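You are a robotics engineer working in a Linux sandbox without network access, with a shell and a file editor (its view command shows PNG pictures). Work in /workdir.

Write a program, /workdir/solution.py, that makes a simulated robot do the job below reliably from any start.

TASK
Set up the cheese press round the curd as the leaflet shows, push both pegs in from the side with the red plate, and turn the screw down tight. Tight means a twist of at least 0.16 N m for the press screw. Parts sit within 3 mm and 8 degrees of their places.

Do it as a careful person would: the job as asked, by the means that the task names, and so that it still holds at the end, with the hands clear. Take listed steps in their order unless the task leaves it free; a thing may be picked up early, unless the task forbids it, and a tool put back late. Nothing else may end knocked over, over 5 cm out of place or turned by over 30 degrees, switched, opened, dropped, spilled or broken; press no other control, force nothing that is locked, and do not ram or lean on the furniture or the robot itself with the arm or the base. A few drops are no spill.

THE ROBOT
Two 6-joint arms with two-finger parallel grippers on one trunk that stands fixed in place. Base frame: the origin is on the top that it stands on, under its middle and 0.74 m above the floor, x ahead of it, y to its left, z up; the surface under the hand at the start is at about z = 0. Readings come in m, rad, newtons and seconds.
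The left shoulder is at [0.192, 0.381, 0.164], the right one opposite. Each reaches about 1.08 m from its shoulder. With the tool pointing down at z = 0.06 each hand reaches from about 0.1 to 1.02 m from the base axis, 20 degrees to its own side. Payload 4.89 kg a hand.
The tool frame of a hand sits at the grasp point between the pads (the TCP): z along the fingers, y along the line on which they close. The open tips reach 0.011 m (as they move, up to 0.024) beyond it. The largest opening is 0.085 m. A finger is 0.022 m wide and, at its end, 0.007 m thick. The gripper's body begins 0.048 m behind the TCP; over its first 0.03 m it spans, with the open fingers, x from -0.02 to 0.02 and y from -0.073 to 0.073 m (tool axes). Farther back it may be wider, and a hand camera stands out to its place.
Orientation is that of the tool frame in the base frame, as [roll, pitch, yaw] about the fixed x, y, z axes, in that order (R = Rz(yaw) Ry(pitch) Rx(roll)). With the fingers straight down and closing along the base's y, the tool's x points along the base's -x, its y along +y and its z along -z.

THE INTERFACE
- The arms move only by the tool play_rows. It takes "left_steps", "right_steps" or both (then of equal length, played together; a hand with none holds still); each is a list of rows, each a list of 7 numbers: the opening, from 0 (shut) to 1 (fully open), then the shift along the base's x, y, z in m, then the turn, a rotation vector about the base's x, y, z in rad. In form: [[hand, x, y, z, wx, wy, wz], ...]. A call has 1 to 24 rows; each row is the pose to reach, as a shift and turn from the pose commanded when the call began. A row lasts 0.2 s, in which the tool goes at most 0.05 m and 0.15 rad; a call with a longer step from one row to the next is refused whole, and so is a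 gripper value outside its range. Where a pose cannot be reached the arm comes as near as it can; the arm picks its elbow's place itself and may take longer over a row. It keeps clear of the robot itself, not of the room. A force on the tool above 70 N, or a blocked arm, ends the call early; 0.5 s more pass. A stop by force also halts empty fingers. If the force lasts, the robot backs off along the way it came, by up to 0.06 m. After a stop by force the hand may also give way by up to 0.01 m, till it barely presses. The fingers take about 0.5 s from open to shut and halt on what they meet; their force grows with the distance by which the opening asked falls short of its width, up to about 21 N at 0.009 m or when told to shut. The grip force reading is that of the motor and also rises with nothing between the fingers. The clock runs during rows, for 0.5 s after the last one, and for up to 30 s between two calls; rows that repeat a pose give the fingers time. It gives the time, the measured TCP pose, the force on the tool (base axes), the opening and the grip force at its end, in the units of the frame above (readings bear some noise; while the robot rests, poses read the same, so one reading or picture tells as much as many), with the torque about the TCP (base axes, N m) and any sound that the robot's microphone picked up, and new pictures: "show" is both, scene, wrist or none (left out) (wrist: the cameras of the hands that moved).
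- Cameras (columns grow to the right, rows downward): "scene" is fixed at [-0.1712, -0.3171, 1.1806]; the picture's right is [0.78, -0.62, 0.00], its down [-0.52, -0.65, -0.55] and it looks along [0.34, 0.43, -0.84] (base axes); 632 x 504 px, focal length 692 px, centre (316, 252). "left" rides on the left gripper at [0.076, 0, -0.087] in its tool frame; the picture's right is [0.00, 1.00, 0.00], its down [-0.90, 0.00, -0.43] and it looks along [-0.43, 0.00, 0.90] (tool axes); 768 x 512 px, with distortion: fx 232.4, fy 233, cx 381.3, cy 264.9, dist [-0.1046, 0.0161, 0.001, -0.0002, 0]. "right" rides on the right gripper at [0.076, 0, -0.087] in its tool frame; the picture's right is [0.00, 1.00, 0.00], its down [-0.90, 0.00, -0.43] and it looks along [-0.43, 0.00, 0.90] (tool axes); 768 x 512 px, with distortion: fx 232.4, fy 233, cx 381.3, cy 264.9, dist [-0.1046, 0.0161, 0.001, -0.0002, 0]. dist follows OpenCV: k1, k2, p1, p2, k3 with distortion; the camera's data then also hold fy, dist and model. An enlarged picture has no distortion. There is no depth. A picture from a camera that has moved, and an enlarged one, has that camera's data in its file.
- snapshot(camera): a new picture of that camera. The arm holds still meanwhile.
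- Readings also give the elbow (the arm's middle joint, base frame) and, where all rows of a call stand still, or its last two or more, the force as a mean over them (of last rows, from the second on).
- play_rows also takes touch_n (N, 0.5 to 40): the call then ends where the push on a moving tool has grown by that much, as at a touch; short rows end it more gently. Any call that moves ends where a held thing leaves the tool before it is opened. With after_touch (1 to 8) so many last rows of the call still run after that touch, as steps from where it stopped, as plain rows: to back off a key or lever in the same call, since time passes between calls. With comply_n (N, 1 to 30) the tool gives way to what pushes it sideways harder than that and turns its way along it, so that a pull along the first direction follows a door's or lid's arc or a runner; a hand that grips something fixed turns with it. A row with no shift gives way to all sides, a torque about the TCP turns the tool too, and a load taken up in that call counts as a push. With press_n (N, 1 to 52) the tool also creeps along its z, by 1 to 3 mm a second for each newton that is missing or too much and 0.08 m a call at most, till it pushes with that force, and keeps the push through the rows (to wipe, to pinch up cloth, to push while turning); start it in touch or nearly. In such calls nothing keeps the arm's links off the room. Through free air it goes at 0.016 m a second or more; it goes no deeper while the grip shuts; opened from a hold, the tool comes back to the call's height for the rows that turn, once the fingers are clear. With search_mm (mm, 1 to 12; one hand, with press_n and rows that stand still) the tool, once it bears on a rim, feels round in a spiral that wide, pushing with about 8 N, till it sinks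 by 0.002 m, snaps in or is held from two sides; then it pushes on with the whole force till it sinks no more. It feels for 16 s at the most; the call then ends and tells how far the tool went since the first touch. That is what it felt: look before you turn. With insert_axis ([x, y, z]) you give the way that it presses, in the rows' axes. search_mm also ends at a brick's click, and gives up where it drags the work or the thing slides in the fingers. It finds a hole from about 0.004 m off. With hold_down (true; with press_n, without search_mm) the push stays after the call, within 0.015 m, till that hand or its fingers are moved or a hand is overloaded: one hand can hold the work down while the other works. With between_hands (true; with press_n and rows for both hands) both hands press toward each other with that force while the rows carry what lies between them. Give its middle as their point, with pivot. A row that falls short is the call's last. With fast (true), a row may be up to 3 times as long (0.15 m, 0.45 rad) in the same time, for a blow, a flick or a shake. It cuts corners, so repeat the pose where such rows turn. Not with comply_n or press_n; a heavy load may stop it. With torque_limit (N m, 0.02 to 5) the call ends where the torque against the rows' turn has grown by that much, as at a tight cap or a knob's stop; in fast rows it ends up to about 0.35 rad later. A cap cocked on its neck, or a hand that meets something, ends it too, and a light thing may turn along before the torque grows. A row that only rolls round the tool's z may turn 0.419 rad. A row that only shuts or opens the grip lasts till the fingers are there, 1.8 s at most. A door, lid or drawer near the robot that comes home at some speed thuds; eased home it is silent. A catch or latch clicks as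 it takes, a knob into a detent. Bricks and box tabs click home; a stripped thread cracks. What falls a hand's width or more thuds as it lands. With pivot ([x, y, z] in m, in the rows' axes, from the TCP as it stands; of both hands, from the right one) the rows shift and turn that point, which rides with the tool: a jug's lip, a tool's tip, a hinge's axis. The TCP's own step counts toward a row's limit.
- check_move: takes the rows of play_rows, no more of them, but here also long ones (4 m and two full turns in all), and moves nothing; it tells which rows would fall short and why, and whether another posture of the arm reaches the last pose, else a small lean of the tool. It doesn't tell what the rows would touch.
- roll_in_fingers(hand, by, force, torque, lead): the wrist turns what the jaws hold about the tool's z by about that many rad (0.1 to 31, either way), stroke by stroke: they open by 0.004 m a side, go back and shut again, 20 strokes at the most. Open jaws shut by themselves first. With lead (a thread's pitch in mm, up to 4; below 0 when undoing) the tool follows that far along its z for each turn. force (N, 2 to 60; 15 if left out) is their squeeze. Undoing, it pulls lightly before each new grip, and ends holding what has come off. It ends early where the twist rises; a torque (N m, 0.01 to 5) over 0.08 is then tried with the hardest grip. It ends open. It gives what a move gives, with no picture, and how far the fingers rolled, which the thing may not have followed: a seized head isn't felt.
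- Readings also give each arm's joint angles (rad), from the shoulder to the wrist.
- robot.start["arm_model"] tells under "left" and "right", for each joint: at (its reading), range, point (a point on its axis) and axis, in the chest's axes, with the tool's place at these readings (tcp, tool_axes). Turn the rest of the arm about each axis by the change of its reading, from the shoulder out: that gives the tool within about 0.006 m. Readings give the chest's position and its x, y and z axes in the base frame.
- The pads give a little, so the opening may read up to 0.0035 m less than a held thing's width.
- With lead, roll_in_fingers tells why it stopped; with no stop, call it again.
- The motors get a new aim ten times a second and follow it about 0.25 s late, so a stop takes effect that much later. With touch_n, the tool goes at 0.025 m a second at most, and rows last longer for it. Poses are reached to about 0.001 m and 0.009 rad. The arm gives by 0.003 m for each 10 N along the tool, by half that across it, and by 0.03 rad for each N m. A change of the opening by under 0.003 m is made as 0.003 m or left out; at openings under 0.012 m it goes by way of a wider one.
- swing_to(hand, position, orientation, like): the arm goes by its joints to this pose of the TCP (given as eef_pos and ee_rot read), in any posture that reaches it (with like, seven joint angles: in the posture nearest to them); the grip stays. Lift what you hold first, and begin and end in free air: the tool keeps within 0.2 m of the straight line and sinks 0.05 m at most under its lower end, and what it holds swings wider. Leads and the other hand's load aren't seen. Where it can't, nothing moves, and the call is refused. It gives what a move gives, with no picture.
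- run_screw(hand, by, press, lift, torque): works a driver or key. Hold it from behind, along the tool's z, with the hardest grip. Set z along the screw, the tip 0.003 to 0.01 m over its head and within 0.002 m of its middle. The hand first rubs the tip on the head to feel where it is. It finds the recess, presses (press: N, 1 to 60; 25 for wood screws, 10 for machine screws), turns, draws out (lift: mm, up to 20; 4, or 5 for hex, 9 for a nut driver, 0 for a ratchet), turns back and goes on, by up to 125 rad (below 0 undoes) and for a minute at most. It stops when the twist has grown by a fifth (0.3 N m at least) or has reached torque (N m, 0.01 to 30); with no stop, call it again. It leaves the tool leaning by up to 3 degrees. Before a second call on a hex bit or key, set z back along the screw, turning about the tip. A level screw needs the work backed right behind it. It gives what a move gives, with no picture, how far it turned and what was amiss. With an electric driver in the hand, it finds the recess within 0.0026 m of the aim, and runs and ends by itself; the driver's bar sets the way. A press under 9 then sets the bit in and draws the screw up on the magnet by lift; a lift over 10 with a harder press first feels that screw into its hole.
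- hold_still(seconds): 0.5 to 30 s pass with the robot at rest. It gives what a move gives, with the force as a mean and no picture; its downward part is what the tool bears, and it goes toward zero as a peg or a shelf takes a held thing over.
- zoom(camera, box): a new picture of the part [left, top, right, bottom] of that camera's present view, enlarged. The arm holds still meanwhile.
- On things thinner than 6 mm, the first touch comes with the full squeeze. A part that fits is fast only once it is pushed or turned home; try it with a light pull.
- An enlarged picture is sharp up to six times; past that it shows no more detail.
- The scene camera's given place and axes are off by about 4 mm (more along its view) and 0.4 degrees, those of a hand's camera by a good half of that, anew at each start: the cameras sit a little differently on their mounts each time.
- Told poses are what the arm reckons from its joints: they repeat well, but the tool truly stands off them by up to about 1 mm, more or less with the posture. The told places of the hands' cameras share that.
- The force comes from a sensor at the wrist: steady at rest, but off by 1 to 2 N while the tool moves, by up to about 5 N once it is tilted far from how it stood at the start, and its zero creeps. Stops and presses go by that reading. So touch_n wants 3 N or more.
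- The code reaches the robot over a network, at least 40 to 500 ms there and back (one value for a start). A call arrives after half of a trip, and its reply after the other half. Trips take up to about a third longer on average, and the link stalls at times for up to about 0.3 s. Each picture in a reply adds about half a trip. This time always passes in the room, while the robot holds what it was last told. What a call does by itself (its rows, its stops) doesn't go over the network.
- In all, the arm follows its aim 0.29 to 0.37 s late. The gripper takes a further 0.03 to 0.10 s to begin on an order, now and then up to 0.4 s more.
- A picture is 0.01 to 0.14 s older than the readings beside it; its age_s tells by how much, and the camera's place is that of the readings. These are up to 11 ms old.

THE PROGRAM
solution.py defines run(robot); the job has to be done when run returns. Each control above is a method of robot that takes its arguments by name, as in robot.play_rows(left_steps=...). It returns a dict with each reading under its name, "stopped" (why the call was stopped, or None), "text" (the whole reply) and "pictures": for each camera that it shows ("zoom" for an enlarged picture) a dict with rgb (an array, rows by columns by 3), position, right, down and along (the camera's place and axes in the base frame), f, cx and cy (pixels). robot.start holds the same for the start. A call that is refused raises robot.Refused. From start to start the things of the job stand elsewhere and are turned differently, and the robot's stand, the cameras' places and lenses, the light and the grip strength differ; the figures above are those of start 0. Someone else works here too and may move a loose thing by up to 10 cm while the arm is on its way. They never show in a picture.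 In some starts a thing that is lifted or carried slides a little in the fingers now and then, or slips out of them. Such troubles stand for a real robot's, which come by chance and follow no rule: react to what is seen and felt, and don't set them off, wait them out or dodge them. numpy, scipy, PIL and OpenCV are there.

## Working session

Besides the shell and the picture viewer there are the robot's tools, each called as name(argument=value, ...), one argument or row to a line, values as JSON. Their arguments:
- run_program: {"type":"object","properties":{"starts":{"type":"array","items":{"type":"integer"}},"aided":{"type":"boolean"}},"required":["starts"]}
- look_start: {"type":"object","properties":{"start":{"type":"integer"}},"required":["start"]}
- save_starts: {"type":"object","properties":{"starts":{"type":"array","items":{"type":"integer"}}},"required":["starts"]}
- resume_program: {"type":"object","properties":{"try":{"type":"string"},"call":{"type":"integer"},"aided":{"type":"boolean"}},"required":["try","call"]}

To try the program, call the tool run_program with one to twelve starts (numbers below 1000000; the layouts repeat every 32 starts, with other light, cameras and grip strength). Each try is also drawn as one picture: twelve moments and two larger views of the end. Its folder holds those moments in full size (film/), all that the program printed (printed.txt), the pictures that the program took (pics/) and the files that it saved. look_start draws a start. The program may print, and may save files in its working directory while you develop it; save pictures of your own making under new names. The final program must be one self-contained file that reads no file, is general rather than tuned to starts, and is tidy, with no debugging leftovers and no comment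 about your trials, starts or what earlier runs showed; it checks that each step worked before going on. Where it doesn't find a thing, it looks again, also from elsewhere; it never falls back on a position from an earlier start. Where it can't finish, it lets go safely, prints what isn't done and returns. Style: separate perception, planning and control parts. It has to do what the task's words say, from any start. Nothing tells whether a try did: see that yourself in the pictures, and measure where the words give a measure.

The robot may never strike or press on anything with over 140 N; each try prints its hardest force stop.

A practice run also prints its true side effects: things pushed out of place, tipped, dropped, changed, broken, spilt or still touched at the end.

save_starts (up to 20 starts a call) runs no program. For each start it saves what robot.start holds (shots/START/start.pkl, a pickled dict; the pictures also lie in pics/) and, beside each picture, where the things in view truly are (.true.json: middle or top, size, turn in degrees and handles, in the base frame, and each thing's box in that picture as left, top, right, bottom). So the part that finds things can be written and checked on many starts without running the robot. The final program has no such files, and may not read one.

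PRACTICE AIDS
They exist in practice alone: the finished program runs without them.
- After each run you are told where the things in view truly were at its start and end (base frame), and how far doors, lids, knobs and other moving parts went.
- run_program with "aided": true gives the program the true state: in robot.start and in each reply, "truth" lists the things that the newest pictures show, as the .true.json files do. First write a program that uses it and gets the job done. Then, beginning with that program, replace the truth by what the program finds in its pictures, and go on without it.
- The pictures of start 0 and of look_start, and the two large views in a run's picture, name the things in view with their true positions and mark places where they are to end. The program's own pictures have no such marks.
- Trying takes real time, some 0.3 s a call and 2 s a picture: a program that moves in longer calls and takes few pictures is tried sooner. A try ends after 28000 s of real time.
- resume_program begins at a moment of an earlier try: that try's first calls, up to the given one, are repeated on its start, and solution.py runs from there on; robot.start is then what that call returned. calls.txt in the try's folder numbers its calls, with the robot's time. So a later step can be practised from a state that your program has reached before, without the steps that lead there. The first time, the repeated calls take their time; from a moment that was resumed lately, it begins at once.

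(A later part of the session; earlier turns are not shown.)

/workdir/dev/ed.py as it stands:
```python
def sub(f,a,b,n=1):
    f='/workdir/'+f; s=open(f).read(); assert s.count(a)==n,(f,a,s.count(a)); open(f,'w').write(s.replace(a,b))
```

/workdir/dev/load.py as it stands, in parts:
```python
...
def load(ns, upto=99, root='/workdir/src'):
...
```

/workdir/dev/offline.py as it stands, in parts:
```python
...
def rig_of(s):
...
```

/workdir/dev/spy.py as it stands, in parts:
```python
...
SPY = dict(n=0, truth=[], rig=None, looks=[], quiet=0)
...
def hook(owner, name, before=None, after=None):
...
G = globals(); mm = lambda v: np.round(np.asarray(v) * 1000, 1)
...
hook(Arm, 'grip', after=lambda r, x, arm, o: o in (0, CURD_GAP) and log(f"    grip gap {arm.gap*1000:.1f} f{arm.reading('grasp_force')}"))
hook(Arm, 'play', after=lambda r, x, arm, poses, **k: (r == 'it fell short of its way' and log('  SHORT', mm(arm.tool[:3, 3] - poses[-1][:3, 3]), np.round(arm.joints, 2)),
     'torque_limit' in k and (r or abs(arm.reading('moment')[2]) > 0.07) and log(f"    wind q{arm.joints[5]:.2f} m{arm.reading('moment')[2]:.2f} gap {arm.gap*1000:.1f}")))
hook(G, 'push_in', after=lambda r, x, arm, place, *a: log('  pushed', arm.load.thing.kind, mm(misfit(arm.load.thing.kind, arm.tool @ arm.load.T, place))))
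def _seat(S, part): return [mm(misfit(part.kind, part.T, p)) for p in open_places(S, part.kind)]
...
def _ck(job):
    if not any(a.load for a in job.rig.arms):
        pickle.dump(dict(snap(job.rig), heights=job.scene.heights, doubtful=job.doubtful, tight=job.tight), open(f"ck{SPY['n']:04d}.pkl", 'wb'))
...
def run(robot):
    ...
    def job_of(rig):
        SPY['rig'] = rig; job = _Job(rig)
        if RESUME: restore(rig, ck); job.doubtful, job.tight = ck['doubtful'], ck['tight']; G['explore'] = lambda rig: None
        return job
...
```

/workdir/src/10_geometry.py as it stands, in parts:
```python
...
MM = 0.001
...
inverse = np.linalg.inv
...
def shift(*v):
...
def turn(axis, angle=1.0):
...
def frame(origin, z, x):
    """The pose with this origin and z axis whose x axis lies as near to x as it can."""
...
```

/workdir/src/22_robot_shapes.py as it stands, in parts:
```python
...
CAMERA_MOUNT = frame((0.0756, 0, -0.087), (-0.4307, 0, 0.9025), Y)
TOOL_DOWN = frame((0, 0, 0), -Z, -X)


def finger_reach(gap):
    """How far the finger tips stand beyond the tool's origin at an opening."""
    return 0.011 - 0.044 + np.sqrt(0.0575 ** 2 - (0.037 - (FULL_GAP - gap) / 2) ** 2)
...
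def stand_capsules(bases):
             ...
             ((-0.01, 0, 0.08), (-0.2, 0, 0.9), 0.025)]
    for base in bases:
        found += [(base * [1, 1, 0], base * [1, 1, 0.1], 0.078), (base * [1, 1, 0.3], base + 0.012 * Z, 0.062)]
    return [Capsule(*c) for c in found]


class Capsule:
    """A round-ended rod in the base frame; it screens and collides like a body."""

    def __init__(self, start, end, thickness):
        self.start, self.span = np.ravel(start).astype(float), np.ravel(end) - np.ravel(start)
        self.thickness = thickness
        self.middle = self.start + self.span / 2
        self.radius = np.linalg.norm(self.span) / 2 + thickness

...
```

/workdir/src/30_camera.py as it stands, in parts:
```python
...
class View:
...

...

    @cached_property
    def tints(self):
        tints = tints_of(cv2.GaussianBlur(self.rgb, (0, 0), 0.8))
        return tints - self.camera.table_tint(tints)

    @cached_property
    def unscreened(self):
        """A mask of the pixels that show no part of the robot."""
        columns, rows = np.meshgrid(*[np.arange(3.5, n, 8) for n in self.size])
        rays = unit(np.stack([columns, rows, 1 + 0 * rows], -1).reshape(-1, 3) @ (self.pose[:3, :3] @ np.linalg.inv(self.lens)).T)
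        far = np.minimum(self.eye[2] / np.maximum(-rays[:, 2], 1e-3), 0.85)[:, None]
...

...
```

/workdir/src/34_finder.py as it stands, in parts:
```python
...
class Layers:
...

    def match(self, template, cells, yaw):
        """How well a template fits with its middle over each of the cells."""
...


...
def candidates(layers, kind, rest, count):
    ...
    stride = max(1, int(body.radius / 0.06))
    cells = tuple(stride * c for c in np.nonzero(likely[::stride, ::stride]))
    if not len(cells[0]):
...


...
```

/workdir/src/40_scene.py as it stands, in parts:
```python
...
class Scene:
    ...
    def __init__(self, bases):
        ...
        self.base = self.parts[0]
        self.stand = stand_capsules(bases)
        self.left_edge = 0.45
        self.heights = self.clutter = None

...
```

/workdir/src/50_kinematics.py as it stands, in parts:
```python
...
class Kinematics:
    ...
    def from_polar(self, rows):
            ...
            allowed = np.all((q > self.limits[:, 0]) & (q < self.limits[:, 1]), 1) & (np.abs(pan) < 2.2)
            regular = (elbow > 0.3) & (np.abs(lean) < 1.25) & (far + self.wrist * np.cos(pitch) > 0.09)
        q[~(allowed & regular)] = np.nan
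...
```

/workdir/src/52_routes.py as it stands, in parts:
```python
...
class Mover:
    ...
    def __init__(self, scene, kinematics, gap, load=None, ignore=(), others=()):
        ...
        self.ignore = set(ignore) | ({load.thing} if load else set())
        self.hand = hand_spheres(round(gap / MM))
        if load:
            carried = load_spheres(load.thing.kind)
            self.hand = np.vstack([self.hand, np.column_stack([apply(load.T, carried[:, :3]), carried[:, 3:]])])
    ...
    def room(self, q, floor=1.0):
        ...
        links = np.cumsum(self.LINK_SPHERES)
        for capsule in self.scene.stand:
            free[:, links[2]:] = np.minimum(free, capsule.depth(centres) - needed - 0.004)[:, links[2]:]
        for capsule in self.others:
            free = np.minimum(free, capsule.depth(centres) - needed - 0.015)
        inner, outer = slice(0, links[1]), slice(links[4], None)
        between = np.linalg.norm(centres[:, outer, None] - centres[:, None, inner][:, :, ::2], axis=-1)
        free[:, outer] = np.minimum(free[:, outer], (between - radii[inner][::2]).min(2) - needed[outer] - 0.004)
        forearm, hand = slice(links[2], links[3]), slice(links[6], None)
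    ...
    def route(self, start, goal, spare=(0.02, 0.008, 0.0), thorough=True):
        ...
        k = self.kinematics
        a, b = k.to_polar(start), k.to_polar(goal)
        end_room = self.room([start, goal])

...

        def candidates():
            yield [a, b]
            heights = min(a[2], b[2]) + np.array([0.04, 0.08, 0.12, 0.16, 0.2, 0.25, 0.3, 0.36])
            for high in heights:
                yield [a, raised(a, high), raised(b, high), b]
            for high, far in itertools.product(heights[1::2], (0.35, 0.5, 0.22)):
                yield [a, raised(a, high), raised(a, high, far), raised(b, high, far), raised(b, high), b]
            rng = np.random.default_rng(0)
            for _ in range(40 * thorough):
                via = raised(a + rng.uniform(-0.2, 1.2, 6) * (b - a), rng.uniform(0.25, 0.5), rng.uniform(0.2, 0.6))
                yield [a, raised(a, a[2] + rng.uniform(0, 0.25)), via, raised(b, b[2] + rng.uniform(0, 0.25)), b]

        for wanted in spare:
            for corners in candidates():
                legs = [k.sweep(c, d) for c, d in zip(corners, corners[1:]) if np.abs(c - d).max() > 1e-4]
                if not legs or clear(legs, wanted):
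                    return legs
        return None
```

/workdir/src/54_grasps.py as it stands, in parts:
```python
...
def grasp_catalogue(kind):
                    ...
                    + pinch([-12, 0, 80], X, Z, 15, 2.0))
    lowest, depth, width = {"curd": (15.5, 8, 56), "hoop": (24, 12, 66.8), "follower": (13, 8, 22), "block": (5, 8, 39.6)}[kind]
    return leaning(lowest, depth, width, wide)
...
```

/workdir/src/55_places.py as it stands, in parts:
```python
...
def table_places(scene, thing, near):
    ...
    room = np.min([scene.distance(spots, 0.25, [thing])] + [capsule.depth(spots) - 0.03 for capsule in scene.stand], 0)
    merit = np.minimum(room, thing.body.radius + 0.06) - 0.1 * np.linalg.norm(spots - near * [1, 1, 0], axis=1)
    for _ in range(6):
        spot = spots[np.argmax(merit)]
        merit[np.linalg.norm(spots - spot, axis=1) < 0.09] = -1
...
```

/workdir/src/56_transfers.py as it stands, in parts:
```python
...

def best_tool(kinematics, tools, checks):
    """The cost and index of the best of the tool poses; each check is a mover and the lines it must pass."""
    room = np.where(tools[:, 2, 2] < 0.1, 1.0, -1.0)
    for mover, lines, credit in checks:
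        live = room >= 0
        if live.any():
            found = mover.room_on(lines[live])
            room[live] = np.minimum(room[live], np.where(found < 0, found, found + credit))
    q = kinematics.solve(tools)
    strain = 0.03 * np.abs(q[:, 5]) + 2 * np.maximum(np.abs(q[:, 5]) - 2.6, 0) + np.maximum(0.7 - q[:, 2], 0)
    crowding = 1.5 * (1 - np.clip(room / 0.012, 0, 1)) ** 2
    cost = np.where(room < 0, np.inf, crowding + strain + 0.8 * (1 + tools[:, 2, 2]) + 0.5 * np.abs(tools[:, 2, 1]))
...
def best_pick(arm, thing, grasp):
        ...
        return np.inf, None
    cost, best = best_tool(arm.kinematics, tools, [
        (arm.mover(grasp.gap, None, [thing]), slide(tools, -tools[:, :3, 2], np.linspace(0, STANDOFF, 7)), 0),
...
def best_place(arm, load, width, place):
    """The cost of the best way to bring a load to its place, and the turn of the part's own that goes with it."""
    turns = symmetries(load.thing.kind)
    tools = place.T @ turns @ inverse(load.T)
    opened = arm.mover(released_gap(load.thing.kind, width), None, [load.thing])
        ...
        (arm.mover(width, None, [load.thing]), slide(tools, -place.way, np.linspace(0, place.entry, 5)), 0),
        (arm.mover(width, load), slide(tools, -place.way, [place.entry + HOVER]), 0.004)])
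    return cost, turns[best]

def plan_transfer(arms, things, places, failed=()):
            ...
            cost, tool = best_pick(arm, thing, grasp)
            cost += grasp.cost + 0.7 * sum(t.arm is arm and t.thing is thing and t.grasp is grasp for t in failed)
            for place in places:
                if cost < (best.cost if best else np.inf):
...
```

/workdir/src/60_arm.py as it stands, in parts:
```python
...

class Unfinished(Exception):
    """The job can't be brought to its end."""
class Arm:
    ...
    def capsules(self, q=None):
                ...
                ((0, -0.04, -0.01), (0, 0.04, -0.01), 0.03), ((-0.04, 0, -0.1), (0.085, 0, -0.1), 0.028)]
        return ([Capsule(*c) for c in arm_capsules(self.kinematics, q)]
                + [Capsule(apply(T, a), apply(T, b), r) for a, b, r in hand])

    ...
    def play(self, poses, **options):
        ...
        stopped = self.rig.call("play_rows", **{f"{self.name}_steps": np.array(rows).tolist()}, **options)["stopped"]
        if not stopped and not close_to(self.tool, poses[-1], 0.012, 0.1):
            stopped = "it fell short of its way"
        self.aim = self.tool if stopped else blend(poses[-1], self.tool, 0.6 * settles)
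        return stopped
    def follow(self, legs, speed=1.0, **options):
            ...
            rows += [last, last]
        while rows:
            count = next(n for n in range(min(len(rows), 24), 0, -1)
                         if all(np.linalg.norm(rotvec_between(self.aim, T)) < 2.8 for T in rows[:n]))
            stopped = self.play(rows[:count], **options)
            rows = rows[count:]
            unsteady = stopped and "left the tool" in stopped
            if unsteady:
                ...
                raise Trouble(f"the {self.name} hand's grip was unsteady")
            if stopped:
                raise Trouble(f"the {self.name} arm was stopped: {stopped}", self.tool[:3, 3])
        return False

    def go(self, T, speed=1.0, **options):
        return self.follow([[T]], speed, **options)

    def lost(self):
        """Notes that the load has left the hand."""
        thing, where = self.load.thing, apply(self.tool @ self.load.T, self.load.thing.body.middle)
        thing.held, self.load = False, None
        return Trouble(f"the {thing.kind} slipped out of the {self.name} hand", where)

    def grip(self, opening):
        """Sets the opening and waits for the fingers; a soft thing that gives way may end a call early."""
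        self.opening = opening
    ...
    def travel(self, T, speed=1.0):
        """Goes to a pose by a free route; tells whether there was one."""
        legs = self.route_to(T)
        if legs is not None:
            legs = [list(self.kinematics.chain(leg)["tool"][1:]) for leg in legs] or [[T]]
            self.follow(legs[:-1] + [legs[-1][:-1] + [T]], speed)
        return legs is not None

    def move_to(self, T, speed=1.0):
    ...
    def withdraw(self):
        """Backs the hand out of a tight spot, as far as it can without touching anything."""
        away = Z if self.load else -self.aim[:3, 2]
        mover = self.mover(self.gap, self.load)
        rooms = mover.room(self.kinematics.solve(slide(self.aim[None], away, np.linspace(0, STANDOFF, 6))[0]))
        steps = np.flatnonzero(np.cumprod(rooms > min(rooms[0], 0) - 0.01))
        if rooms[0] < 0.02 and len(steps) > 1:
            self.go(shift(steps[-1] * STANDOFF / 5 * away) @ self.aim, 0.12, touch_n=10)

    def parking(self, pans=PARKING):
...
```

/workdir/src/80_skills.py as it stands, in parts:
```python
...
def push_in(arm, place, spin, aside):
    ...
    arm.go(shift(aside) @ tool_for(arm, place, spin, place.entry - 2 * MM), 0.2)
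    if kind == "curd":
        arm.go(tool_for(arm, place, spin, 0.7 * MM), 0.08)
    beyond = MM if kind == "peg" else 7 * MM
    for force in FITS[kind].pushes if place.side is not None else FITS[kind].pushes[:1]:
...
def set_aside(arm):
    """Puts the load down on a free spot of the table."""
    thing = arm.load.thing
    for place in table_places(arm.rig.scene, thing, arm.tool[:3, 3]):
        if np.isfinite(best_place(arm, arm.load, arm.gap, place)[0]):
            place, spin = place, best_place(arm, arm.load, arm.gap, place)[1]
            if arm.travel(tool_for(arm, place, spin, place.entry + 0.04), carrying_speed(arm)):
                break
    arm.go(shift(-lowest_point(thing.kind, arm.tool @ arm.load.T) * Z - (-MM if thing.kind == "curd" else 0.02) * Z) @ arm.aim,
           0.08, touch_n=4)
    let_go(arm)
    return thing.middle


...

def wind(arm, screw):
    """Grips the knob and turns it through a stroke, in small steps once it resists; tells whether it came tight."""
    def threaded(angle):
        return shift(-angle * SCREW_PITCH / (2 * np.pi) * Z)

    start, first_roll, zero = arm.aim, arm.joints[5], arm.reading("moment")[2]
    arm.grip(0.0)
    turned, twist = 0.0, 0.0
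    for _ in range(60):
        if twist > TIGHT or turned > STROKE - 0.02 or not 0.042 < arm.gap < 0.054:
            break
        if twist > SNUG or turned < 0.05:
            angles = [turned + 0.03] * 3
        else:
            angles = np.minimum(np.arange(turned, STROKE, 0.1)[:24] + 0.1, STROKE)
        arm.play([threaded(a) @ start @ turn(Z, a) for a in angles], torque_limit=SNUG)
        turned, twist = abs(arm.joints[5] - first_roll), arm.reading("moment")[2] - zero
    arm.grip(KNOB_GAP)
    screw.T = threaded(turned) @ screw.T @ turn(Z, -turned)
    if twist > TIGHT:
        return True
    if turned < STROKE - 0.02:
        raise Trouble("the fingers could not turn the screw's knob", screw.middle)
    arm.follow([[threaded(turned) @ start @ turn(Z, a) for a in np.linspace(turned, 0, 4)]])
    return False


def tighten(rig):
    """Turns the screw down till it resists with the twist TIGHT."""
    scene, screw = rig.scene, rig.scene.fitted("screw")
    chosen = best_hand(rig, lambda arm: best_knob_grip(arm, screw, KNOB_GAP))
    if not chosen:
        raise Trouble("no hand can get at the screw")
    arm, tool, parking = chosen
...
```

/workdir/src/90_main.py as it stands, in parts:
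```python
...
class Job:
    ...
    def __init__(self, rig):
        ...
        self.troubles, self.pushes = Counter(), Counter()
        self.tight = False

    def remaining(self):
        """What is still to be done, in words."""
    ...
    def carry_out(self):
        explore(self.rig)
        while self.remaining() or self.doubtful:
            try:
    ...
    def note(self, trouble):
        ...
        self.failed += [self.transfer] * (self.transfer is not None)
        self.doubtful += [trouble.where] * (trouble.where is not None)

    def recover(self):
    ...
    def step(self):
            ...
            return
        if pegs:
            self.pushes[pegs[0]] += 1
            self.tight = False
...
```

```bash
cd /workdir && cat > /tmp/e.py <<'E'
exec(open('/workdir/dev/ed.py').read())
# berths
sub('src/22_robot_shapes.py','''    for base in bases:
        found += [(base * [1, 1, 0], base * [1, 1, 0.1], 0.078), (base * [1, 1, 0.3], base + 0.012 * Z, 0.062)]''','''    for base in bases:
        found += [(base * [1, 1, 0], base * [1, 1, 0.1], 0.078), (base * [1, 1, 0.38], base + 0.015 * Z, 0.062, OWN_BERTH)]''')
sub('src/22_robot_shapes.py','''    """A round-ended rod in the base frame; it screens and collides like a body."""

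    def __init__(self, start, end, thickness):''','''    """A round-ended rod in the base frame; it screens and collides like a body, and arms give it a berth."""

    def __init__(self, start, end, thickness, berth=0.004):''')
sub('src/22_robot_shapes.py','''        self.thickness = thickness
''','''        self.thickness, self.berth = thickness, berth
''')
sub('src/22_robot_shapes.py','''TOOL_DOWN = frame((0, 0, 0), -Z, -X)
''','''TOOL_DOWN = frame((0, 0, 0), -Z, -X)

# The robot stops an arm that comes nearer than this to its own shoulder and column, or to the other arm.
OWN_BERTH, OTHER_BERTH = 0.026, 0.032
''')
sub('src/50_kinematics.py','regular = (elbow > 0.3) & ','regular = (elbow > 0.3) & (elbow < 2.74) & ')
sub('src/52_routes.py','''        self.hand = hand_spheres(round(gap / MM))
        if load:''','''        self.hand = hand_spheres(round(gap / MM))
        self.robot_spheres = sum(self.LINK_SPHERES) + len(self.hand)
        if load:''')
sub('src/52_routes.py','''        for capsule in self.scene.stand:
            free[:, links[2]:] = np.minimum(free, capsule.depth(centres) - needed - 0.004)[:, links[2]:]
        for capsule in self.others:
            free = np.minimum(free, capsule.depth(centres) - needed - 0.015)
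''','''        berthed = np.where(np.arange(len(radii)) < self.robot_spheres, 1.0, 0.3)
        for capsule in self.scene.stand + self.others:
            first = 0 if capsule in self.others else links[2]
            free[:, first:] = np.minimum(free, capsule.depth(centres) - needed - berthed * capsule.berth)[:, first:]
''')
sub('src/52_routes.py','''(between - radii[inner][::2]).min(2) - needed[outer] - 0.004)''','''(between - radii[inner]).min(2) - (needed + berthed * OWN_BERTH)[outer])''')
sub('src/52_routes.py','centres[:, None, inner][:, :, ::2], axis=-1)','centres[:, None, inner], axis=-1)')
sub('src/52_routes.py','''        def candidates():
            yield [a, b]
            heights = min(a[2], b[2]) + np.array([0.04, 0.08, 0.12, 0.16, 0.2, 0.25, 0.3, 0.36])
            for high in heights:
                yield [a, raised(a, high), raised(b, high), b]
            for high, far in itertools.product(heights[1::2], (0.35, 0.5, 0.22)):
                yield [a, raised(a, high), raised(a, high, far), raised(b, high, far), raised(b, high), b]
            rng = np.random.default_rng(0)
            for _ in range(40 * thorough):
                via = raised(a + rng.uniform(-0.2, 1.2, 6) * (b - a), rng.uniform(0.25, 0.5), rng.uniform(0.2, 0.6))
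                yield [a, raised(a, a[2] + rng.uniform(0, 0.25)), via, raised(b, b[2] + rng.uniform(0, 0.25)), b]

        for wanted in spare:
            for corners in candidates():
                legs = [k.sweep(c, d) for c, d in zip(corners, corners[1:]) if np.abs(c - d).max() > 1e-4]
                if not legs or clear(legs, wanted):
                    return legs
        return None''','''        def candidates(a, b):
            yield [a, b]
            heights = min(a[2], b[2]) + np.array([0.04, 0.08, 0.12, 0.16, 0.2, 0.25, 0.3, 0.36])
            for high in heights:
                yield [a, raised(a, high), raised(b, high), b]
            for high, far in itertools.product(heights[1::2], (0.35, 0.5, 0.22)):
                yield [a, raised(a, high), raised(a, high, far), raised(b, high, far), raised(b, high), b]
            rng = np.random.default_rng(0)
            for _ in range(40 * thorough):
                via = raised(a + rng.uniform(-0.2, 1.2, 6) * (b - a), rng.uniform(0.25, 0.5), rng.uniform(0.2, 0.6))
                yield [a, raised(a, a[2] + rng.uniform(0, 0.25)), via, raised(b, b[2] + rng.uniform(0, 0.25)), b]

        ends = k.to_polar(start), k.to_polar(goal)
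        for wanted in spare:
            for corners in itertools.chain([ends], candidates(*(self.clear_above(end) for end in ends))):
                corners = [ends[0], *corners, ends[1]]
                legs = [k.sweep(c, d) for c, d in zip(corners, corners[1:]) if np.abs(c - d).max() > 1e-4]
                if not legs or clear(legs, wanted):
                    return legs
        return None

    def clear_above(self, polar):
        """A polar posture itself if the hand can rise from it, or else the nearest one beside it from which it can."""
        steps = [np.zeros(6)] + [size * np.array([pan, far, 0, 0, 0, 0]) for size in (0.04, 0.08, 0.14)
                                 for pan, far in ((0, 1), (0, -1), (2, 0), (-2, 0), (1.5, 1), (-1.5, 1), (1.5, -1), (-1.5, -1))]
        least = min(self.room(self.kinematics.from_polar(polar[None]))[0], 0.004) - MM
        for step in steps:
            rise = np.array([0, 0, np.clip(0.35 - polar[2], 0, 0.16), 0, 0, 0])
            way = np.vstack([np.linspace(polar, polar + step, 6), np.linspace(polar + step, polar + step + rise, 7)])
            if self.room(self.kinematics.from_polar(way)).min() >= least:
                return polar + step
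        return polar''')
sub('src/52_routes.py','''        a, b = k.to_polar(start), k.to_polar(goal)
        end_room''','''        end_room''')
sub('src/52_routes.py','''            for corners in itertools.chain([ends], candidates(*(self.clear_above(end) for end in ends))):
                corners''','''            for corners in itertools.chain([ends], candidates(*exits)):
                corners''')
sub('src/52_routes.py','''        for wanted in spare:
''','''        exits = [self.clear_above(end) for end in ends]
        for wanted in spare:
''')
sub('src/52_routes.py','''            yield [a, b]
            heights''','''            heights''')
sub('src/60_arm.py','''        return ([Capsule(*c) for c in arm_capsules(self.kinematics, q)]
                + [Capsule(apply(T, a), apply(T, b), r) for a, b, r in hand])''','''        rods = arm_capsules(self.kinematics, q) + [(apply(T, a), apply(T, b), r) for a, b, r in hand]
        return [Capsule(*rod, OTHER_BERTH) for rod in rods]''')
# grasps
sub('src/54_grasps.py','''    lowest, depth, width = {"curd": (15.5, 8, 56), "hoop"''','''    if kind == "curd":
        return leaning(15.5, 8, 56, (0,)) + leaning(15.5, 8, 56, (-12, 12, -30), cost=3.0)
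    lowest, depth, width = {"hoop"''')
E
python /tmp/e.py && sed -n 66,130p src/52_routes.py; cat dev/mock.py; cat dev/plan_test.py
```

```text
    def room_on(self, lines):
        """The least room on each line of tool poses; negative also where a joint would have to jump."""
        q = self.kinematics.solve(lines.reshape(-1, 4, 4)).reshape(*lines.shape[:2], 6)
        room = np.where(np.abs(np.diff(q, axis=1, prepend=q[:, :1])).max((1, 2)) < 0.5, 1.0, -1.0)
        for steps in (q[:, :1], q[:, 1:]):
            live = room >= 0
            if live.any() and steps.shape[1]:
                room[live] = np.minimum(room[live], self.room(steps[live].reshape(-1, 6), 8).reshape(live.sum(), -1).min(1))
        return room

    def route(self, start, goal, spare=(0.02, 0.008, 0.0), thorough=True):
        """Legs (arrays of joint angles) that lead from one posture to another, low and with room to spare."""
        k = self.kinematics
        end_room = self.room([start, goal])

        def clear(legs, wanted):
            q = np.vstack(legs)
            if np.isnan(q).any():
                return False
            tool = k.chain(q)["tool"][:, :3, 3]
            limit = np.full(len(q), wanted)
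            for end, room in zip((0, -1), end_room):
                away = np.linalg.norm(tool - tool[end], axis=1) + 0.1 * np.abs(q - q[end]).max(1)
                limit = np.minimum(limit, min(room, 0.004) - MM + 0.2 * np.maximum(away - 0.03, 0))
            return all((self.room(q[s]) >= limit[s]).all() for s in (slice(3, None, 6), slice(None)))

        def raised(c, high, far=None):
            c = c.copy()
            c[2] = max(c[2], high)
            c[1] = min(c[1] if far is None else far, np.sqrt(max(0.79 ** 2 - c[2] ** 2, 0)))
            return c

        def candidates(a, b):
            heights = min(a[2], b[2]) + np.array([0.04, 0.08, 0.12, 0.16, 0.2, 0.25, 0.3, 0.36])
            for high in heights:
                yield [a, raised(a, high), raised(b, high), b]
            for high, far in itertools.product(heights[1::2], (0.35, 0.5, 0.22)):
                yield [a, raised(a, high), raised(a, high, far), raised(b, high, far), raised(b, high), b]
            rng = np.random.default_rng(0)
            for _ in range(40 * thorough):
                via = raised(a + rng.uniform(-0.2, 1.2, 6) * (b - a), rng.uniform(0.25, 0.5), rng.uniform(0.2, 0.6))
                yield [a, raised(a, a[2] + rng.uniform(0, 0.25)), via, raised(b, b[2] + rng.uniform(0, 0.25)), b]

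        ends = k.to_polar(start), k.to_polar(goal)
        exits = [self.clear_above(end) for end in ends]
        for wanted in spare:
            for corners in itertools.chain([ends], candidates(*exits)):
                corners = [ends[0], *corners, ends[1]]
                legs = [k.sweep(c, d) for c, d in zip(corners, corners[1:]) if np.abs(c - d).max() > 1e-4]
                if not legs or clear(legs, wanted):
                    return legs
        return None

    def clear_above(self, polar):
        """A polar posture itself if the hand can rise from it, or else the nearest one beside it from which it can."""
        steps = [np.zeros(6)] + [size * np.array([pan, far, 0, 0, 0, 0]) for size in (0.04, 0.08, 0.14)
                                 for pan, far in ((0, 1), (0, -1), (2, 0), (-2, 0), (1.5, 1), (-1.5, 1), (1.5, -1), (-1.5, -1))]
        least = min(self.room(self.kinematics.from_polar(polar[None]))[0], 0.004) - MM
        for step in steps:
            rise = np.array([0, 0, np.clip(0.35 - polar[2], 0, 0.16), 0, 0, 0])
            way = np.vstack([np.linspace(polar, polar + step, 6), np.linspace(polar + step, polar + step + rise, 7)])
            if self.room(self.kinematics.from_polar(way)).min() >= least:
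                return polar + step
        return polar
# control-flow smoke test: kinematic fake robot, perception replaced by the truth
import sys,os,pickle; sys.path.insert(0,'/workdir/dev')
from load import load; load(globals())
from truth import truth as truth_of
s=int(sys.argv[1]); os.makedirs(f'/tmp/mock{s}',exist_ok=True); os.chdir(f'/tmp/mock{s}'); os.system('rm -f *')
def judge(kind,guess,views,scenery,spans): return Sighting(kind,guess.T,0.9,0.9)
def _stock(S,views):
    for t in S.known(): t.T=None
    if os.path.exists(f'/workdir/viz/found{s}.pkl'):
        for kind,T,sc in pickle.load(open(f'/workdir/viz/found{s}.pkl','rb'))[0]:
            next(t for t in S.parts+S.bystanders if t.kind==kind and t.T is None).T=T
    fill_from_truth(S,truth_of(s))
def _find(S,things,*a,**k):
    ps=[t for t in truth_of(s) if t['name']=='press post' and t['tilt']<5]
    for th,t in zip([t for t in things if t.kind=='post' and t.T is None and not t.held],ps): th.T=truth_pose(t)
Scene.take_stock=_stock; Scene.find=_find; Scene.calibrate=lambda *a:True; Scene.map_rest=lambda *a:None
colour_match=lambda *a:0.9
nearest_views=lambda views,*a:views[:4]
def push_in(arm,place,spin,aside): arm.go(tool_for(arm,place,spin,3*MM if arm.load.thing.kind=='peg' else 0),0.1); return 0
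_take=take
def take(arm,thing,grasp,tool): R.width=grasp.width; _take(arm,thing,grasp,tool)
class Fake:
    class Refused(Exception): pass
    def __init__(self):
        self.start=pickle.load(open(f'/workdir/shots/{s}/start.pkl','rb')); self.state={k:v for k,v in self.start.items() if k not in('pictures','truth')}
        self.k={n:Kinematics(self.start['arm_model'][n],self.start['chest position']) for n in('left','right')}; self.width=0
    def zoom(self,camera,box): return dict(pictures=dict(zoom=dict(rgb=self.start['pictures'][camera]['rgb'],f=194.6,cx=381.15,cy=265.4)))
    def put(self,n,T):
        q=self.k[n].solve(T); assert not np.isnan(q).any(),'unreachable'
        a=np.zeros(7); a[Kinematics.JOINTS]=q; st=self.state
        st[n+'_joint angles']=a; st[n+'_eef_pos']=T[:3,3]; st[n+'_ee_rot']=Rotation.from_matrix(T[:3,:3]).as_euler('xyz')
    def tool(self,n): return pose(Rotation.from_euler('xyz',self.state[n+'_ee_rot']).as_matrix(),self.state[n+'_eef_pos'])
    def play_rows(self,**k):
        n='left' if 'left_steps' in k else 'right'; rows=np.array(k[n+'_steps']); T0=self.tool(n); last=T0; assert len(rows)<=24
        for r in rows:
            T=turn(r[4:])@T0; T[:3,3]=T0[:3,3]+r[1:4]
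            assert distance(T,last)<=0.05 and np.linalg.norm(rotvec_between(T,last))<=0.15,'step too long'
            self.put(n,T); last=T
        if 'torque_limit' in k: self.wound=getattr(self,'wound',0)+abs(rows[-1,6]); self.state[n+'_moment']=[0,0,max(0,self.wound-33)*0.55]
        else: self.state[n+'_moment']=[0,0,0]
        self.state[n+'_finger_gap']=rows[-1,0]*FULL_GAP or self.width; self.state['clock']+=0.2*len(rows)+0.7
        return dict(self.state,stopped=None)
exec(open('/workdir/dev/spy.py').read())
R=Fake(); run(R)
exec(open('/workdir/dev/offline.py').read())
def setq(arm,q):
    a=np.array(arm.rig.state[arm.name+'_joint angles'],float); a[Kinematics.JOINTS]=q; arm.rig.state[arm.name+'_joint angles']=a
for s in map(int,sys.argv[1:]):
    rig=rig_of(s); S=rig.scene; out=[]; t0=time.time()
    for arm in rig.arms: setq(arm,arm.parking())
    for kind in KIT[1:]:
      for k in range(4):
        t1=time.time(); P=plan_step(rig,kind,[]); dt=time.time()-t1
        if P is None:
            th=[t for t in S.parts if t.kind==kind and not t.fitted][0]; out.append(f'[{kind} {"FAIL" if th.T is not None else "unseen"} {dt:.0f}s]'); pl=open_places(S,kind)[0]
        else:
            th,pl=P.thing,P.place
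            if P.cost>2.2 or pl.side is None or P.parking[0]<-1.4: out.append(f'{th.kind}{"(stage)" if pl.side is None else ""}:{P.arm.name[0]}{P.cost:.1f}/g{P.grasp.cost:.1f}/t{np.degrees(np.arccos(-P.tool[2,2])):.0f}/p{P.parking[0]:.1f}/{dt:.0f}s')
        th.T=pl.T
        if pl.side is not None: th.fitted=True; th.side=pl.side; break
    print(s,'%.0fs'%(time.time()-t0),*out,flush=True)
```

```bash
cd /workdir && cat > /tmp/e.py <<'E'
exec(open('/workdir/dev/ed.py').read())
# ---- arm
sub('src/60_arm.py','''class Unfinished(Exception):''','''class OutOfReach(Trouble):
    """The robot would not take an arm where it was asked to go."""


class Unfinished(Exception):''')
sub('src/60_arm.py','''        if not stopped and not close_to(self.tool, poses[-1], 0.012, 0.1):
            stopped = "it fell short of its way"
''','''        if not stopped and not close_to(self.tool, poses[-1], 0.012, 0.1):
            stopped = "fell short"
''')
sub('src/60_arm.py','''        while rows:
            count = next(n for n in range(min(len(rows), 24), 0, -1)
                         if all(np.linalg.norm(rotvec_between(self.aim, T)) < 2.8 for T in rows[:n]))
            stopped = self.play(rows[:count], **options)
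            rows = rows[count:]
''','''        while rows:
            count = next(n for n in range(min(len(rows), 24), 0, -1)
                         if all(np.linalg.norm(rotvec_between(self.aim, T)) < 2.8 for T in rows[:n]))
            way, rows = [self.aim] + rows[:count], rows[count:]
            stopped = self.play(way[1:], **options)
''')
sub('src/60_arm.py','''            if stopped:
                raise Trouble(f"the {self.name} arm was stopped: {stopped}", self.tool[:3, 3])
        return False
''','''            if stopped:
                where = self.tool[:3, 3]
                self.retrace(way)
                if stopped == "fell short":
                    raise OutOfReach(f"the {self.name} arm could not go all the way")
                raise Trouble(f"the {self.name} arm was stopped: {stopped}", where)
        return False

    def retrace(self, way):
        """Goes a few centimetres back along a way on which the arm was stopped."""
        way = way[:1] + [T for A, B in zip(way, way[1:]) for T in line(A, B, 0.01, 0.05)]
        reached = int(np.argmin([distance(T, self.aim) + 0.1 * np.linalg.norm(rotvec_between(T, self.aim)) for T in way]))
        back = way[max(reached - 5, 0):reached + 1][::-1]
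        self.play((line(self.aim, back[0], 0.02, 0.1) + back[1:])[:24])
''')
sub('src/60_arm.py','''        """Goes to a pose by a free route; tells whether there was one."""
        legs = self.route_to(T)
        if legs is not None:
            legs = [list(self.kinematics.chain(leg)["tool"][1:]) for leg in legs] or [[T]]
            self.follow(legs[:-1] + [legs[-1][:-1] + [T]], speed)
        return legs is not None
''','''        """Goes to a pose by a free route; tells whether it got there."""
        legs = self.route_to(T)
        if legs is not None:
            legs = [list(self.kinematics.chain(leg)["tool"][1:]) for leg in legs] or [[T]]
            with suppress(OutOfReach):
                self.follow(legs[:-1] + [legs[-1][:-1] + [T]], speed)
                return True
        return False
''')
sub('src/60_arm.py','''        """Backs the hand out of a tight spot, as far as it can without touching anything."""
        away = Z if self.load else -self.aim[:3, 2]
        mover = self.mover(self.gap, self.load)
        rooms = mover.room(self.kinematics.solve(slide(self.aim[None], away, np.linspace(0, STANDOFF, 6))[0]))
        steps = np.flatnonzero(np.cumprod(rooms > min(rooms[0], 0) - 0.01))
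        if rooms[0] < 0.02 and len(steps) > 1:
            self.go(shift(steps[-1] * STANDOFF / 5 * away) @ self.aim, 0.12, touch_n=10)
''','''        """Backs the hand out of a tight spot, the way that gains most room without touching anything."""
        ways = [Z, -self.aim[:3, 2]] + ([(self.aim @ self.load.T)[:3, 2]] if self.load and self.load.thing.kind == "peg" else [])
        lines = slide(np.array([self.aim] * len(ways)), np.array(ways), np.linspace(0, STANDOFF, 11))
        rooms = self.mover(self.gap, self.load).room(self.kinematics.solve(lines.reshape(-1, 4, 4))).reshape(len(ways), -1)
        merit = np.where(np.cumprod(rooms > min(rooms[0, 0], 0) - 2.5 * MM, 1), np.minimum(rooms, 0.02), -1.0)
        merit += 0.05 * np.minimum(rooms.min(1, keepdims=True), 0)
        way, step = np.unravel_index(np.argmax(merit), merit.shape)
        if step:
            with suppress(OutOfReach):
                self.go(lines[way, step], 0.12, touch_n=10)
''')
# ---- finder: only on the table
sub('src/34_finder.py','''    def match(self, template, cells, yaw):''','''    @cached_property
    def table(self):
        """A mask of the cells that belong to the table: the floor beyond its edges has the colour of the kit's wood."""
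        bare = np.argwhere(ndimage.binary_opening(self.sheet("table", 0) > 0.5, np.ones((4, 4))))
        mask = np.zeros(self.shape, np.uint8)
        if len(bare):
            cv2.fillConvexPoly(mask, cv2.convexHull(bare[:, ::-1].astype(np.int32)), 1)
        return mask > 0

    def match(self, template, cells, yaw):''')
sub('src/34_finder.py','np.nonzero(likely[::stride, ::stride]))','np.nonzero((likely & layers.table)[::stride, ::stride]))')
# ---- transfers
sub('src/56_transfers.py','''def best_tool(kinematics, tools, checks):
    """The cost and index of the best of the tool poses; each check is a mover and the lines it must pass."""
    room = np.where(tools[:, 2, 2] < 0.1, 1.0, -1.0)
    for mover, lines, credit in checks:
        live = room >= 0
        if live.any():
            found = mover.room_on(lines[live])
            room[live] = np.minimum(room[live], np.where(found < 0, found, found + credit))
    q = kinematics.solve(tools)
    strain = 0.03 * np.abs(q[:, 5]) + 2 * np.maximum(np.abs(q[:, 5]) - 2.6, 0) + np.maximum(0.7 - q[:, 2], 0)
''','''def best_tool(arm, tools, checks, leeway=0.0):
    """The cost and index of the best of the tool poses; each check is a mover and the lines it must pass."""
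    room = np.where(tools[:, 2, 2] < 0.1, 1.0, -1.0)
    for mover, lines, credit in checks:
        live = room >= 0
        if live.any():
            found = mover.room_on(lines[live], leeway)
            room[live] = np.minimum(room[live], np.where(found < 0, found, found + credit))
    q = arm.kinematics.solve(tools)
    strain = (0.03 * np.abs(q[:, 5]) + 2 * np.maximum(np.abs(q[:, 5]) - 2.6, 0) + np.maximum(0.7 - q[:, 2], 0)
              + 0.5 * np.minimum(np.abs(q[:, 5] - arm.joints[5]), 0.3))
''')
s=open('src/56_transfers.py').read().replace('best_tool(arm.kinematics, tools','best_tool(arm, tools'); open('src/56_transfers.py','w').write(s)
sub('src/56_transfers.py','''        (arm.mover(width, load), slide(tools, -place.way, [place.entry + HOVER]), 0.004)])
''','''        (arm.mover(width, load), slide(tools, -place.way, [place.entry + HOVER]), 0.004)], 2.5 * MM * (load is arm.load))
''')
sub('src/56_transfers.py','''    """The cost of the best way to bring a load to its place, and the turn of the part's own that goes with it."""''','''    """The cost of the best way to bring a load to its place, and the turn of the part's own that goes with it.

    A load that is already in the hand never sits quite as planned, and so gets some leeway."""''')
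sub('src/52_routes.py','''    def room_on(self, lines):''','''    def room_on(self, lines, leeway=0.0):''')
sub('src/52_routes.py','''                room[live] = np.minimum(room[live], self.room(steps[live].reshape(-1, 6), 8).reshape(live.sum(), -1).min(1))''','''                found = self.room(steps[live].reshape(-1, 6), 8).reshape(live.sum(), -1)
                room[live] = np.minimum(room[live], found.min(1) + leeway)''')
sub('src/56_transfers.py','''            cost += grasp.cost + 0.7 * sum(t.arm is arm and t.thing is thing and t.grasp is grasp for t in failed)
''','''            cost += grasp.cost + sum(0.4 + 0.8 * (t.grasp.T is grasp.T) + 0.8 * np.allclose(t.parking, arm.other.planned_parking)
                                     for t in failed if t.arm is arm and t.thing is thing)
''')
sub('src/55_places.py','''    merit = np.minimum(room, thing.body.radius + 0.06) - 0.1 * np.linalg.norm(spots - near * [1, 1, 0], axis=1)
''','''    merit = np.minimum(room, thing.body.radius + 0.06) - 0.1 * np.linalg.norm(spots - near * [1, 1, 0], axis=1)
    merit -= np.maximum(0.29 - np.min([np.linalg.norm((spots - base)[:, :2], axis=1) for base in scene.bases], 0), 0)
''')
sub('src/40_scene.py','        self.stand = stand_capsules(bases)\n','        self.bases, self.stand = bases, stand_capsules(bases)\n')
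# ---- skills
sub('src/80_skills.py','''    """Puts the load down on a free spot of the table."""
    thing = arm.load.thing
    for place in table_places(arm.rig.scene, thing, arm.tool[:3, 3]):
        if np.isfinite(best_place(arm, arm.load, arm.gap, place)[0]):
            place, spin = place, best_place(arm, arm.load, arm.gap, place)[1]
            if arm.travel(tool_for(arm, place, spin, place.entry + 0.04), carrying_speed(arm)):
                break
    arm.go(shift(-lowest_point(thing.kind, arm.tool @ arm.load.T) * Z - (-MM if thing.kind == "curd" else 0.02) * Z) @ arm.aim,
           0.08, touch_n=4)
    let_go(arm)
    return thing.middle
''','''    """Puts the load down on a free spot of the table, or else on what lies under it; gives where it then is."""
    thing = arm.load.thing
    for place in table_places(arm.rig.scene, thing, arm.tool[:3, 3]):
        cost, spin = best_place(arm, arm.load, arm.gap, place)
        if np.isfinite(cost) and arm.travel(tool_for(arm, place, spin, place.entry + HOVER), carrying_speed(arm)):
            break
    height = lowest_point(thing.kind, arm.tool @ arm.load.T)
    with suppress(OutOfReach):
        arm.go(shift((0.7 * MM - height if thing.kind == "curd" else -0.02 - height) * Z) @ arm.aim, 0.08, touch_n=4)
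    let_go(arm)
    return thing.middle
''')
s=open('src/80_skills.py').read(); a=s.index('def wind(arm, screw):'); b=s.index('def tighten(rig):')
s=s[:a]+'''def wind(arm, screw):
    """Grips the knob and turns it through a stroke; tells whether it came tight.

    The arm overruns a stop by torque, so near the end the knob is turned in small steps, with the twist read after each."""
    def screwed(angle):
        return shift(-angle * SCREW_PITCH / (2 * np.pi) * Z) @ start @ turn(Z, angle)

    start, first_roll, zero = arm.aim, arm.joints[5], arm.reading("moment")[2]
    arm.grip(0.0)
    angle, twist, small_steps = 0.0, 0.0, 4
    for _ in range(120):
        if twist > TIGHT or angle > STROKE - 0.02 or not 0.042 < arm.gap < 0.054:
            break
        if small_steps > 0 or twist > SNUG:
            angles, small_steps = [angle + 0.03] * 3, small_steps - 1
            stopped = arm.play([screwed(a) for a in angles])
        else:
            angles = np.minimum(np.arange(angle, STROKE, 0.1)[:24] + 0.1, STROKE)
            stopped = arm.play([screwed(a) for a in angles], torque_limit=SNUG)
        angle, twist = angles[-1], arm.reading("moment")[2] - zero
        if stopped:
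            angle, small_steps = abs(arm.joints[5] - first_roll), 12
    arm.grip(KNOB_GAP)
    screw.T = screwed(angle) @ inverse(start) @ screw.T
    if twist > TIGHT:
        return True
    if angle < STROKE - 0.02:
        raise Trouble("the fingers could not turn the screw's knob", screw.middle)
    arm.follow([[screwed(angle) @ turn(Z, -back) for back in np.linspace(0, angle, 4)]])
    return False


'''+s[b:]
open('src/80_skills.py','w').write(s)
# ---- main
sub('src/90_main.py','''        self.tight = False

    def remaining''','''        self.explored = self.tight = False

    def remaining''')
sub('src/90_main.py','''        explore(self.rig)
        while self.remaining()''','''        while self.remaining()''')
sub('src/90_main.py','''        self.doubtful += [trouble.where] * (trouble.where is not None)
''','''        self.doubtful += [trouble.where] * (trouble.where is not None and self.explored)
''')
sub('src/90_main.py','''        if pegs:
            self.pushes''','''        if not self.explored:
            explore(self.rig)
            self.explored = True
        elif pegs:
            self.pushes''')
sub('dev/spy.py',"r == 'it fell short of its way'","r == 'fell short'")
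sub('dev/spy.py',"""'torque_limit' in k and (r or abs(arm.reading('moment')[2]) > 0.07) and""","""SPY.get('wind') and (r or abs(arm.reading('moment')[2]) > 0.07) and""")
sub('dev/spy.py',"hook(G, 'push_in'","hook(G, 'wind', lambda *a: SPY.update(wind=1), lambda *a: SPY.update(wind=0))\nhook(G, 'push_in'")
sub('dev/spy.py',"job.doubtful, job.tight = ck['doubtful'], ck['tight']; G['explore'] = lambda rig: None","job.doubtful, job.tight, job.explored = ck['doubtful'], ck['tight'], True")
sub('dev/spy.py',"    if not any(a.load for a in job.rig.arms):","    if job.explored and not any(a.load for a in job.rig.arms):")
sub('dev/mock.py',"if 'torque_limit' in k: self.wound=getattr(self,'wound',0)+abs(rows[-1,6]);","if SPY.get('wind') and rows[-1,0]==0: self.wound=getattr(self,'wound',0)+abs(rows[-1,6]);")
E
python /tmp/e.py && python dev/build.py && (python dev/plan_test.py 0 1 2 3 4 5 6 7 8 9 > /tmp/p0.txt 2>&1 & python dev/plan_test.py 10 11 12 13 14 15 16 17 18 19 > /tmp/p1.txt 2>&1; wait; cat /tmp/p0.txt /tmp/p1.txt)
```

```text
2700 lines
0 10s beam:l2.4/g1.3/t20/p-1.0/1s
1 16s drainer:l3.2/g1.1/t30/p-1.0/1s screw:r3.2/g0.7/t21/p-1.0/1s
2 20s curd:l4.8/g3.2/t12/p-1.0/4s peg:r3.2/g0.8/t26/p-1.0/1s screw:r6.2/g2.0/t21/p-1.0/2s
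3 9s beam:l2.3/g1.3/t20/p-1.0/1s
4 19s drainer:l2.8/g0.9/t15/p-1.0/2s curd:l4.7/g3.2/t12/p-1.0/4s post:r2.6/g1.1/t45/p-1.0/0s
5 16s drainer:l3.7/g1.1/t30/p-1.0/2s [peg FAIL 2s]
6 20s drainer:l2.8/g0.9/t15/p-0.1/2s
7 14s drainer:l2.8/g0.9/t15/p-1.0/2s
8 15s screw:r4.1/g2.0/t13/p-1.0/2s
9 21s drainer:l2.8/g0.9/t15/p-1.0/2s curd:l4.7/g3.2/t12/p-1.0/4s peg:r2.2/g0.3/t26/p-1.0/1s screw:r4.6/g2.0/t33/p-1.0/3s
10 16s drainer:l3.2/g1.1/t30/p-1.0/1s peg:l2.1/g0.3/t25/p-1.9/2s
11 14s drainer:l3.3/g1.1/t30/p-1.0/1s [peg unseen 0s]
12 15s drainer:l2.7/g0.9/t15/p-1.0/2s post:r3.2/g1.3/t30/p-1.0/1s peg:r2.3/g1.1/t14/p-1.0/1s
13 14s drainer:l2.9/g0.9/t15/p-1.0/1s beam:l3.3/g1.5/t0/p-1.0/1s
14 11s drainer:l2.6/g0.9/t15/p-1.0/2s
15 15s beam:r2.8/g1.0/t0/p-1.0/1s peg:r3.3/g1.1/t27/p-1.0/1s screw:r4.1/g2.0/t33/p-1.0/2s
16 23s drainer:l3.3/g1.1/t30/p-1.0/1s post(stage):r3.1/g2.0/t9/p-1.0/9s peg:r3.0/g0.3/t26/p-1.0/1s peg:l1.5/g0.3/t14/p-1.9/1s screw:r4.0/g2.0/t20/p-1.0/3s
17 12s drainer:l2.6/g0.9/t15/p-1.0/2s peg:r2.5/g0.3/t26/p-1.0/0s
18 12s drainer:l2.6/g0.9/t15/p-1.0/2s [peg FAIL 2s]
19 10s drainer:l2.7/g0.9/t15/p-1.0/1s
```

```bash
cd /workdir && cat > /tmp/a.py <<'E'
__name__='x'
exec(open('/workdir/dev/why.py').read())
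for s in range(20):
    rig=rig_of(s); S=rig.scene; out=[]
    for t in S.known():
        d=[np.linalg.norm((t.middle-b)[:2]) for b in S.bases]
        if min(d)<0.25 and t.kind in KIT: out.append(f'{t.kind} {"LR"[int(np.argmin(d))]} {min(d):.3f} @{np.round(t.middle[:2],2)}')
    print(s,*out,sep=' | ')
E
python /tmp/a.py
```

```text
0 | dish L 0.168 @[0.19 0.53] | follower L 0.138 @[0.12 0.3 ] | block L 0.234 @[0.1  0.19] | beam L 0.214 @[0.25 0.32]
1 | drainer L 0.179 @[0.22 0.34] | follower R 0.248 @[ 0.12 -0.18] | block R 0.134 @[ 0.19 -0.37]
2 | dish L 0.171 @[0.15 0.27] | curd L 0.224 @[0.28 0.36] | block R 0.248 @[ 0.25 -0.26]
3 | dish L 0.237 @[0.26 0.54] | follower L 0.181 @[0.16 0.27] | beam L 0.199 @[0.24 0.33]
4 | dish L 0.223 @[0.09 0.2 ] | drainer L 0.200 @[0.26 0.38] | curd L 0.243 @[0.25 0.26] | post R 0.186 @[ 0.1  -0.24]
5 | drainer L 0.156 @[0.12 0.27] | post R 0.249 @[ 0.27 -0.29] | post R 0.241 @[ 0.3  -0.37] | peg R 0.127 @[ 0.13 -0.32]
6 | dish L 0.215 @[0.14 0.22] | drainer L 0.198 @[0.25 0.36] | follower R 0.130 @[ 0.17 -0.35] | post R 0.233 @[ 0.14 -0.2 ]
7 | drainer L 0.197 @[0.16 0.25] | hoop L 0.243 @[0.3  0.46] | peg R 0.234 @[ 0.17 -0.22] | screw R 0.245 @[ 0.03 -0.18]
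8 | follower R 0.250 @[ 0.13 -0.18] | block R 0.212 @[ 0.23 -0.3 ]
9 | drainer L 0.203 @[0.26 0.44] | block R 0.233 @[ 0.17 -0.21]
10 | dish L 0.220 @[0.17 0.23] | drainer L 0.157 @[0.2  0.36] | peg R 0.190 @[ 0.2  -0.29]
11 | dish L 0.227 @[0.23 0.27] | drainer L 0.152 @[0.21 0.45]
12 | drainer L 0.224 @[0.28 0.39] | follower R 0.125 @[ 0.05 -0.3 ]
13 | dish L 0.157 @[0.08 0.26] | drainer L 0.192 @[0.22 0.32]
14 | dish L 0.188 @[0.25 0.42]
15 | follower R 0.214 @[ 0.14 -0.22] | peg R 0.162 @[ 0.15 -0.55] | screw R 0.192 @[ 0.22 -0.32]
16 | drainer L 0.180 @[0.23 0.36]
17 | follower R 0.158 @[ 0.14 -0.28] | peg R 0.246 @[ 0.28 -0.32] | peg R 0.214 @[ 0.27 -0.36]
18 | dish L 0.216 @[0.25 0.32] | drainer L 0.226 @[0.28 0.48] | peg R 0.129 @[ 0.15 -0.33] | peg R 0.208 @[ 0.15 -0.23]
19 | dish L 0.188 @[0.25 0.45] | drainer L 0.213 @[0.12 0.62]
```

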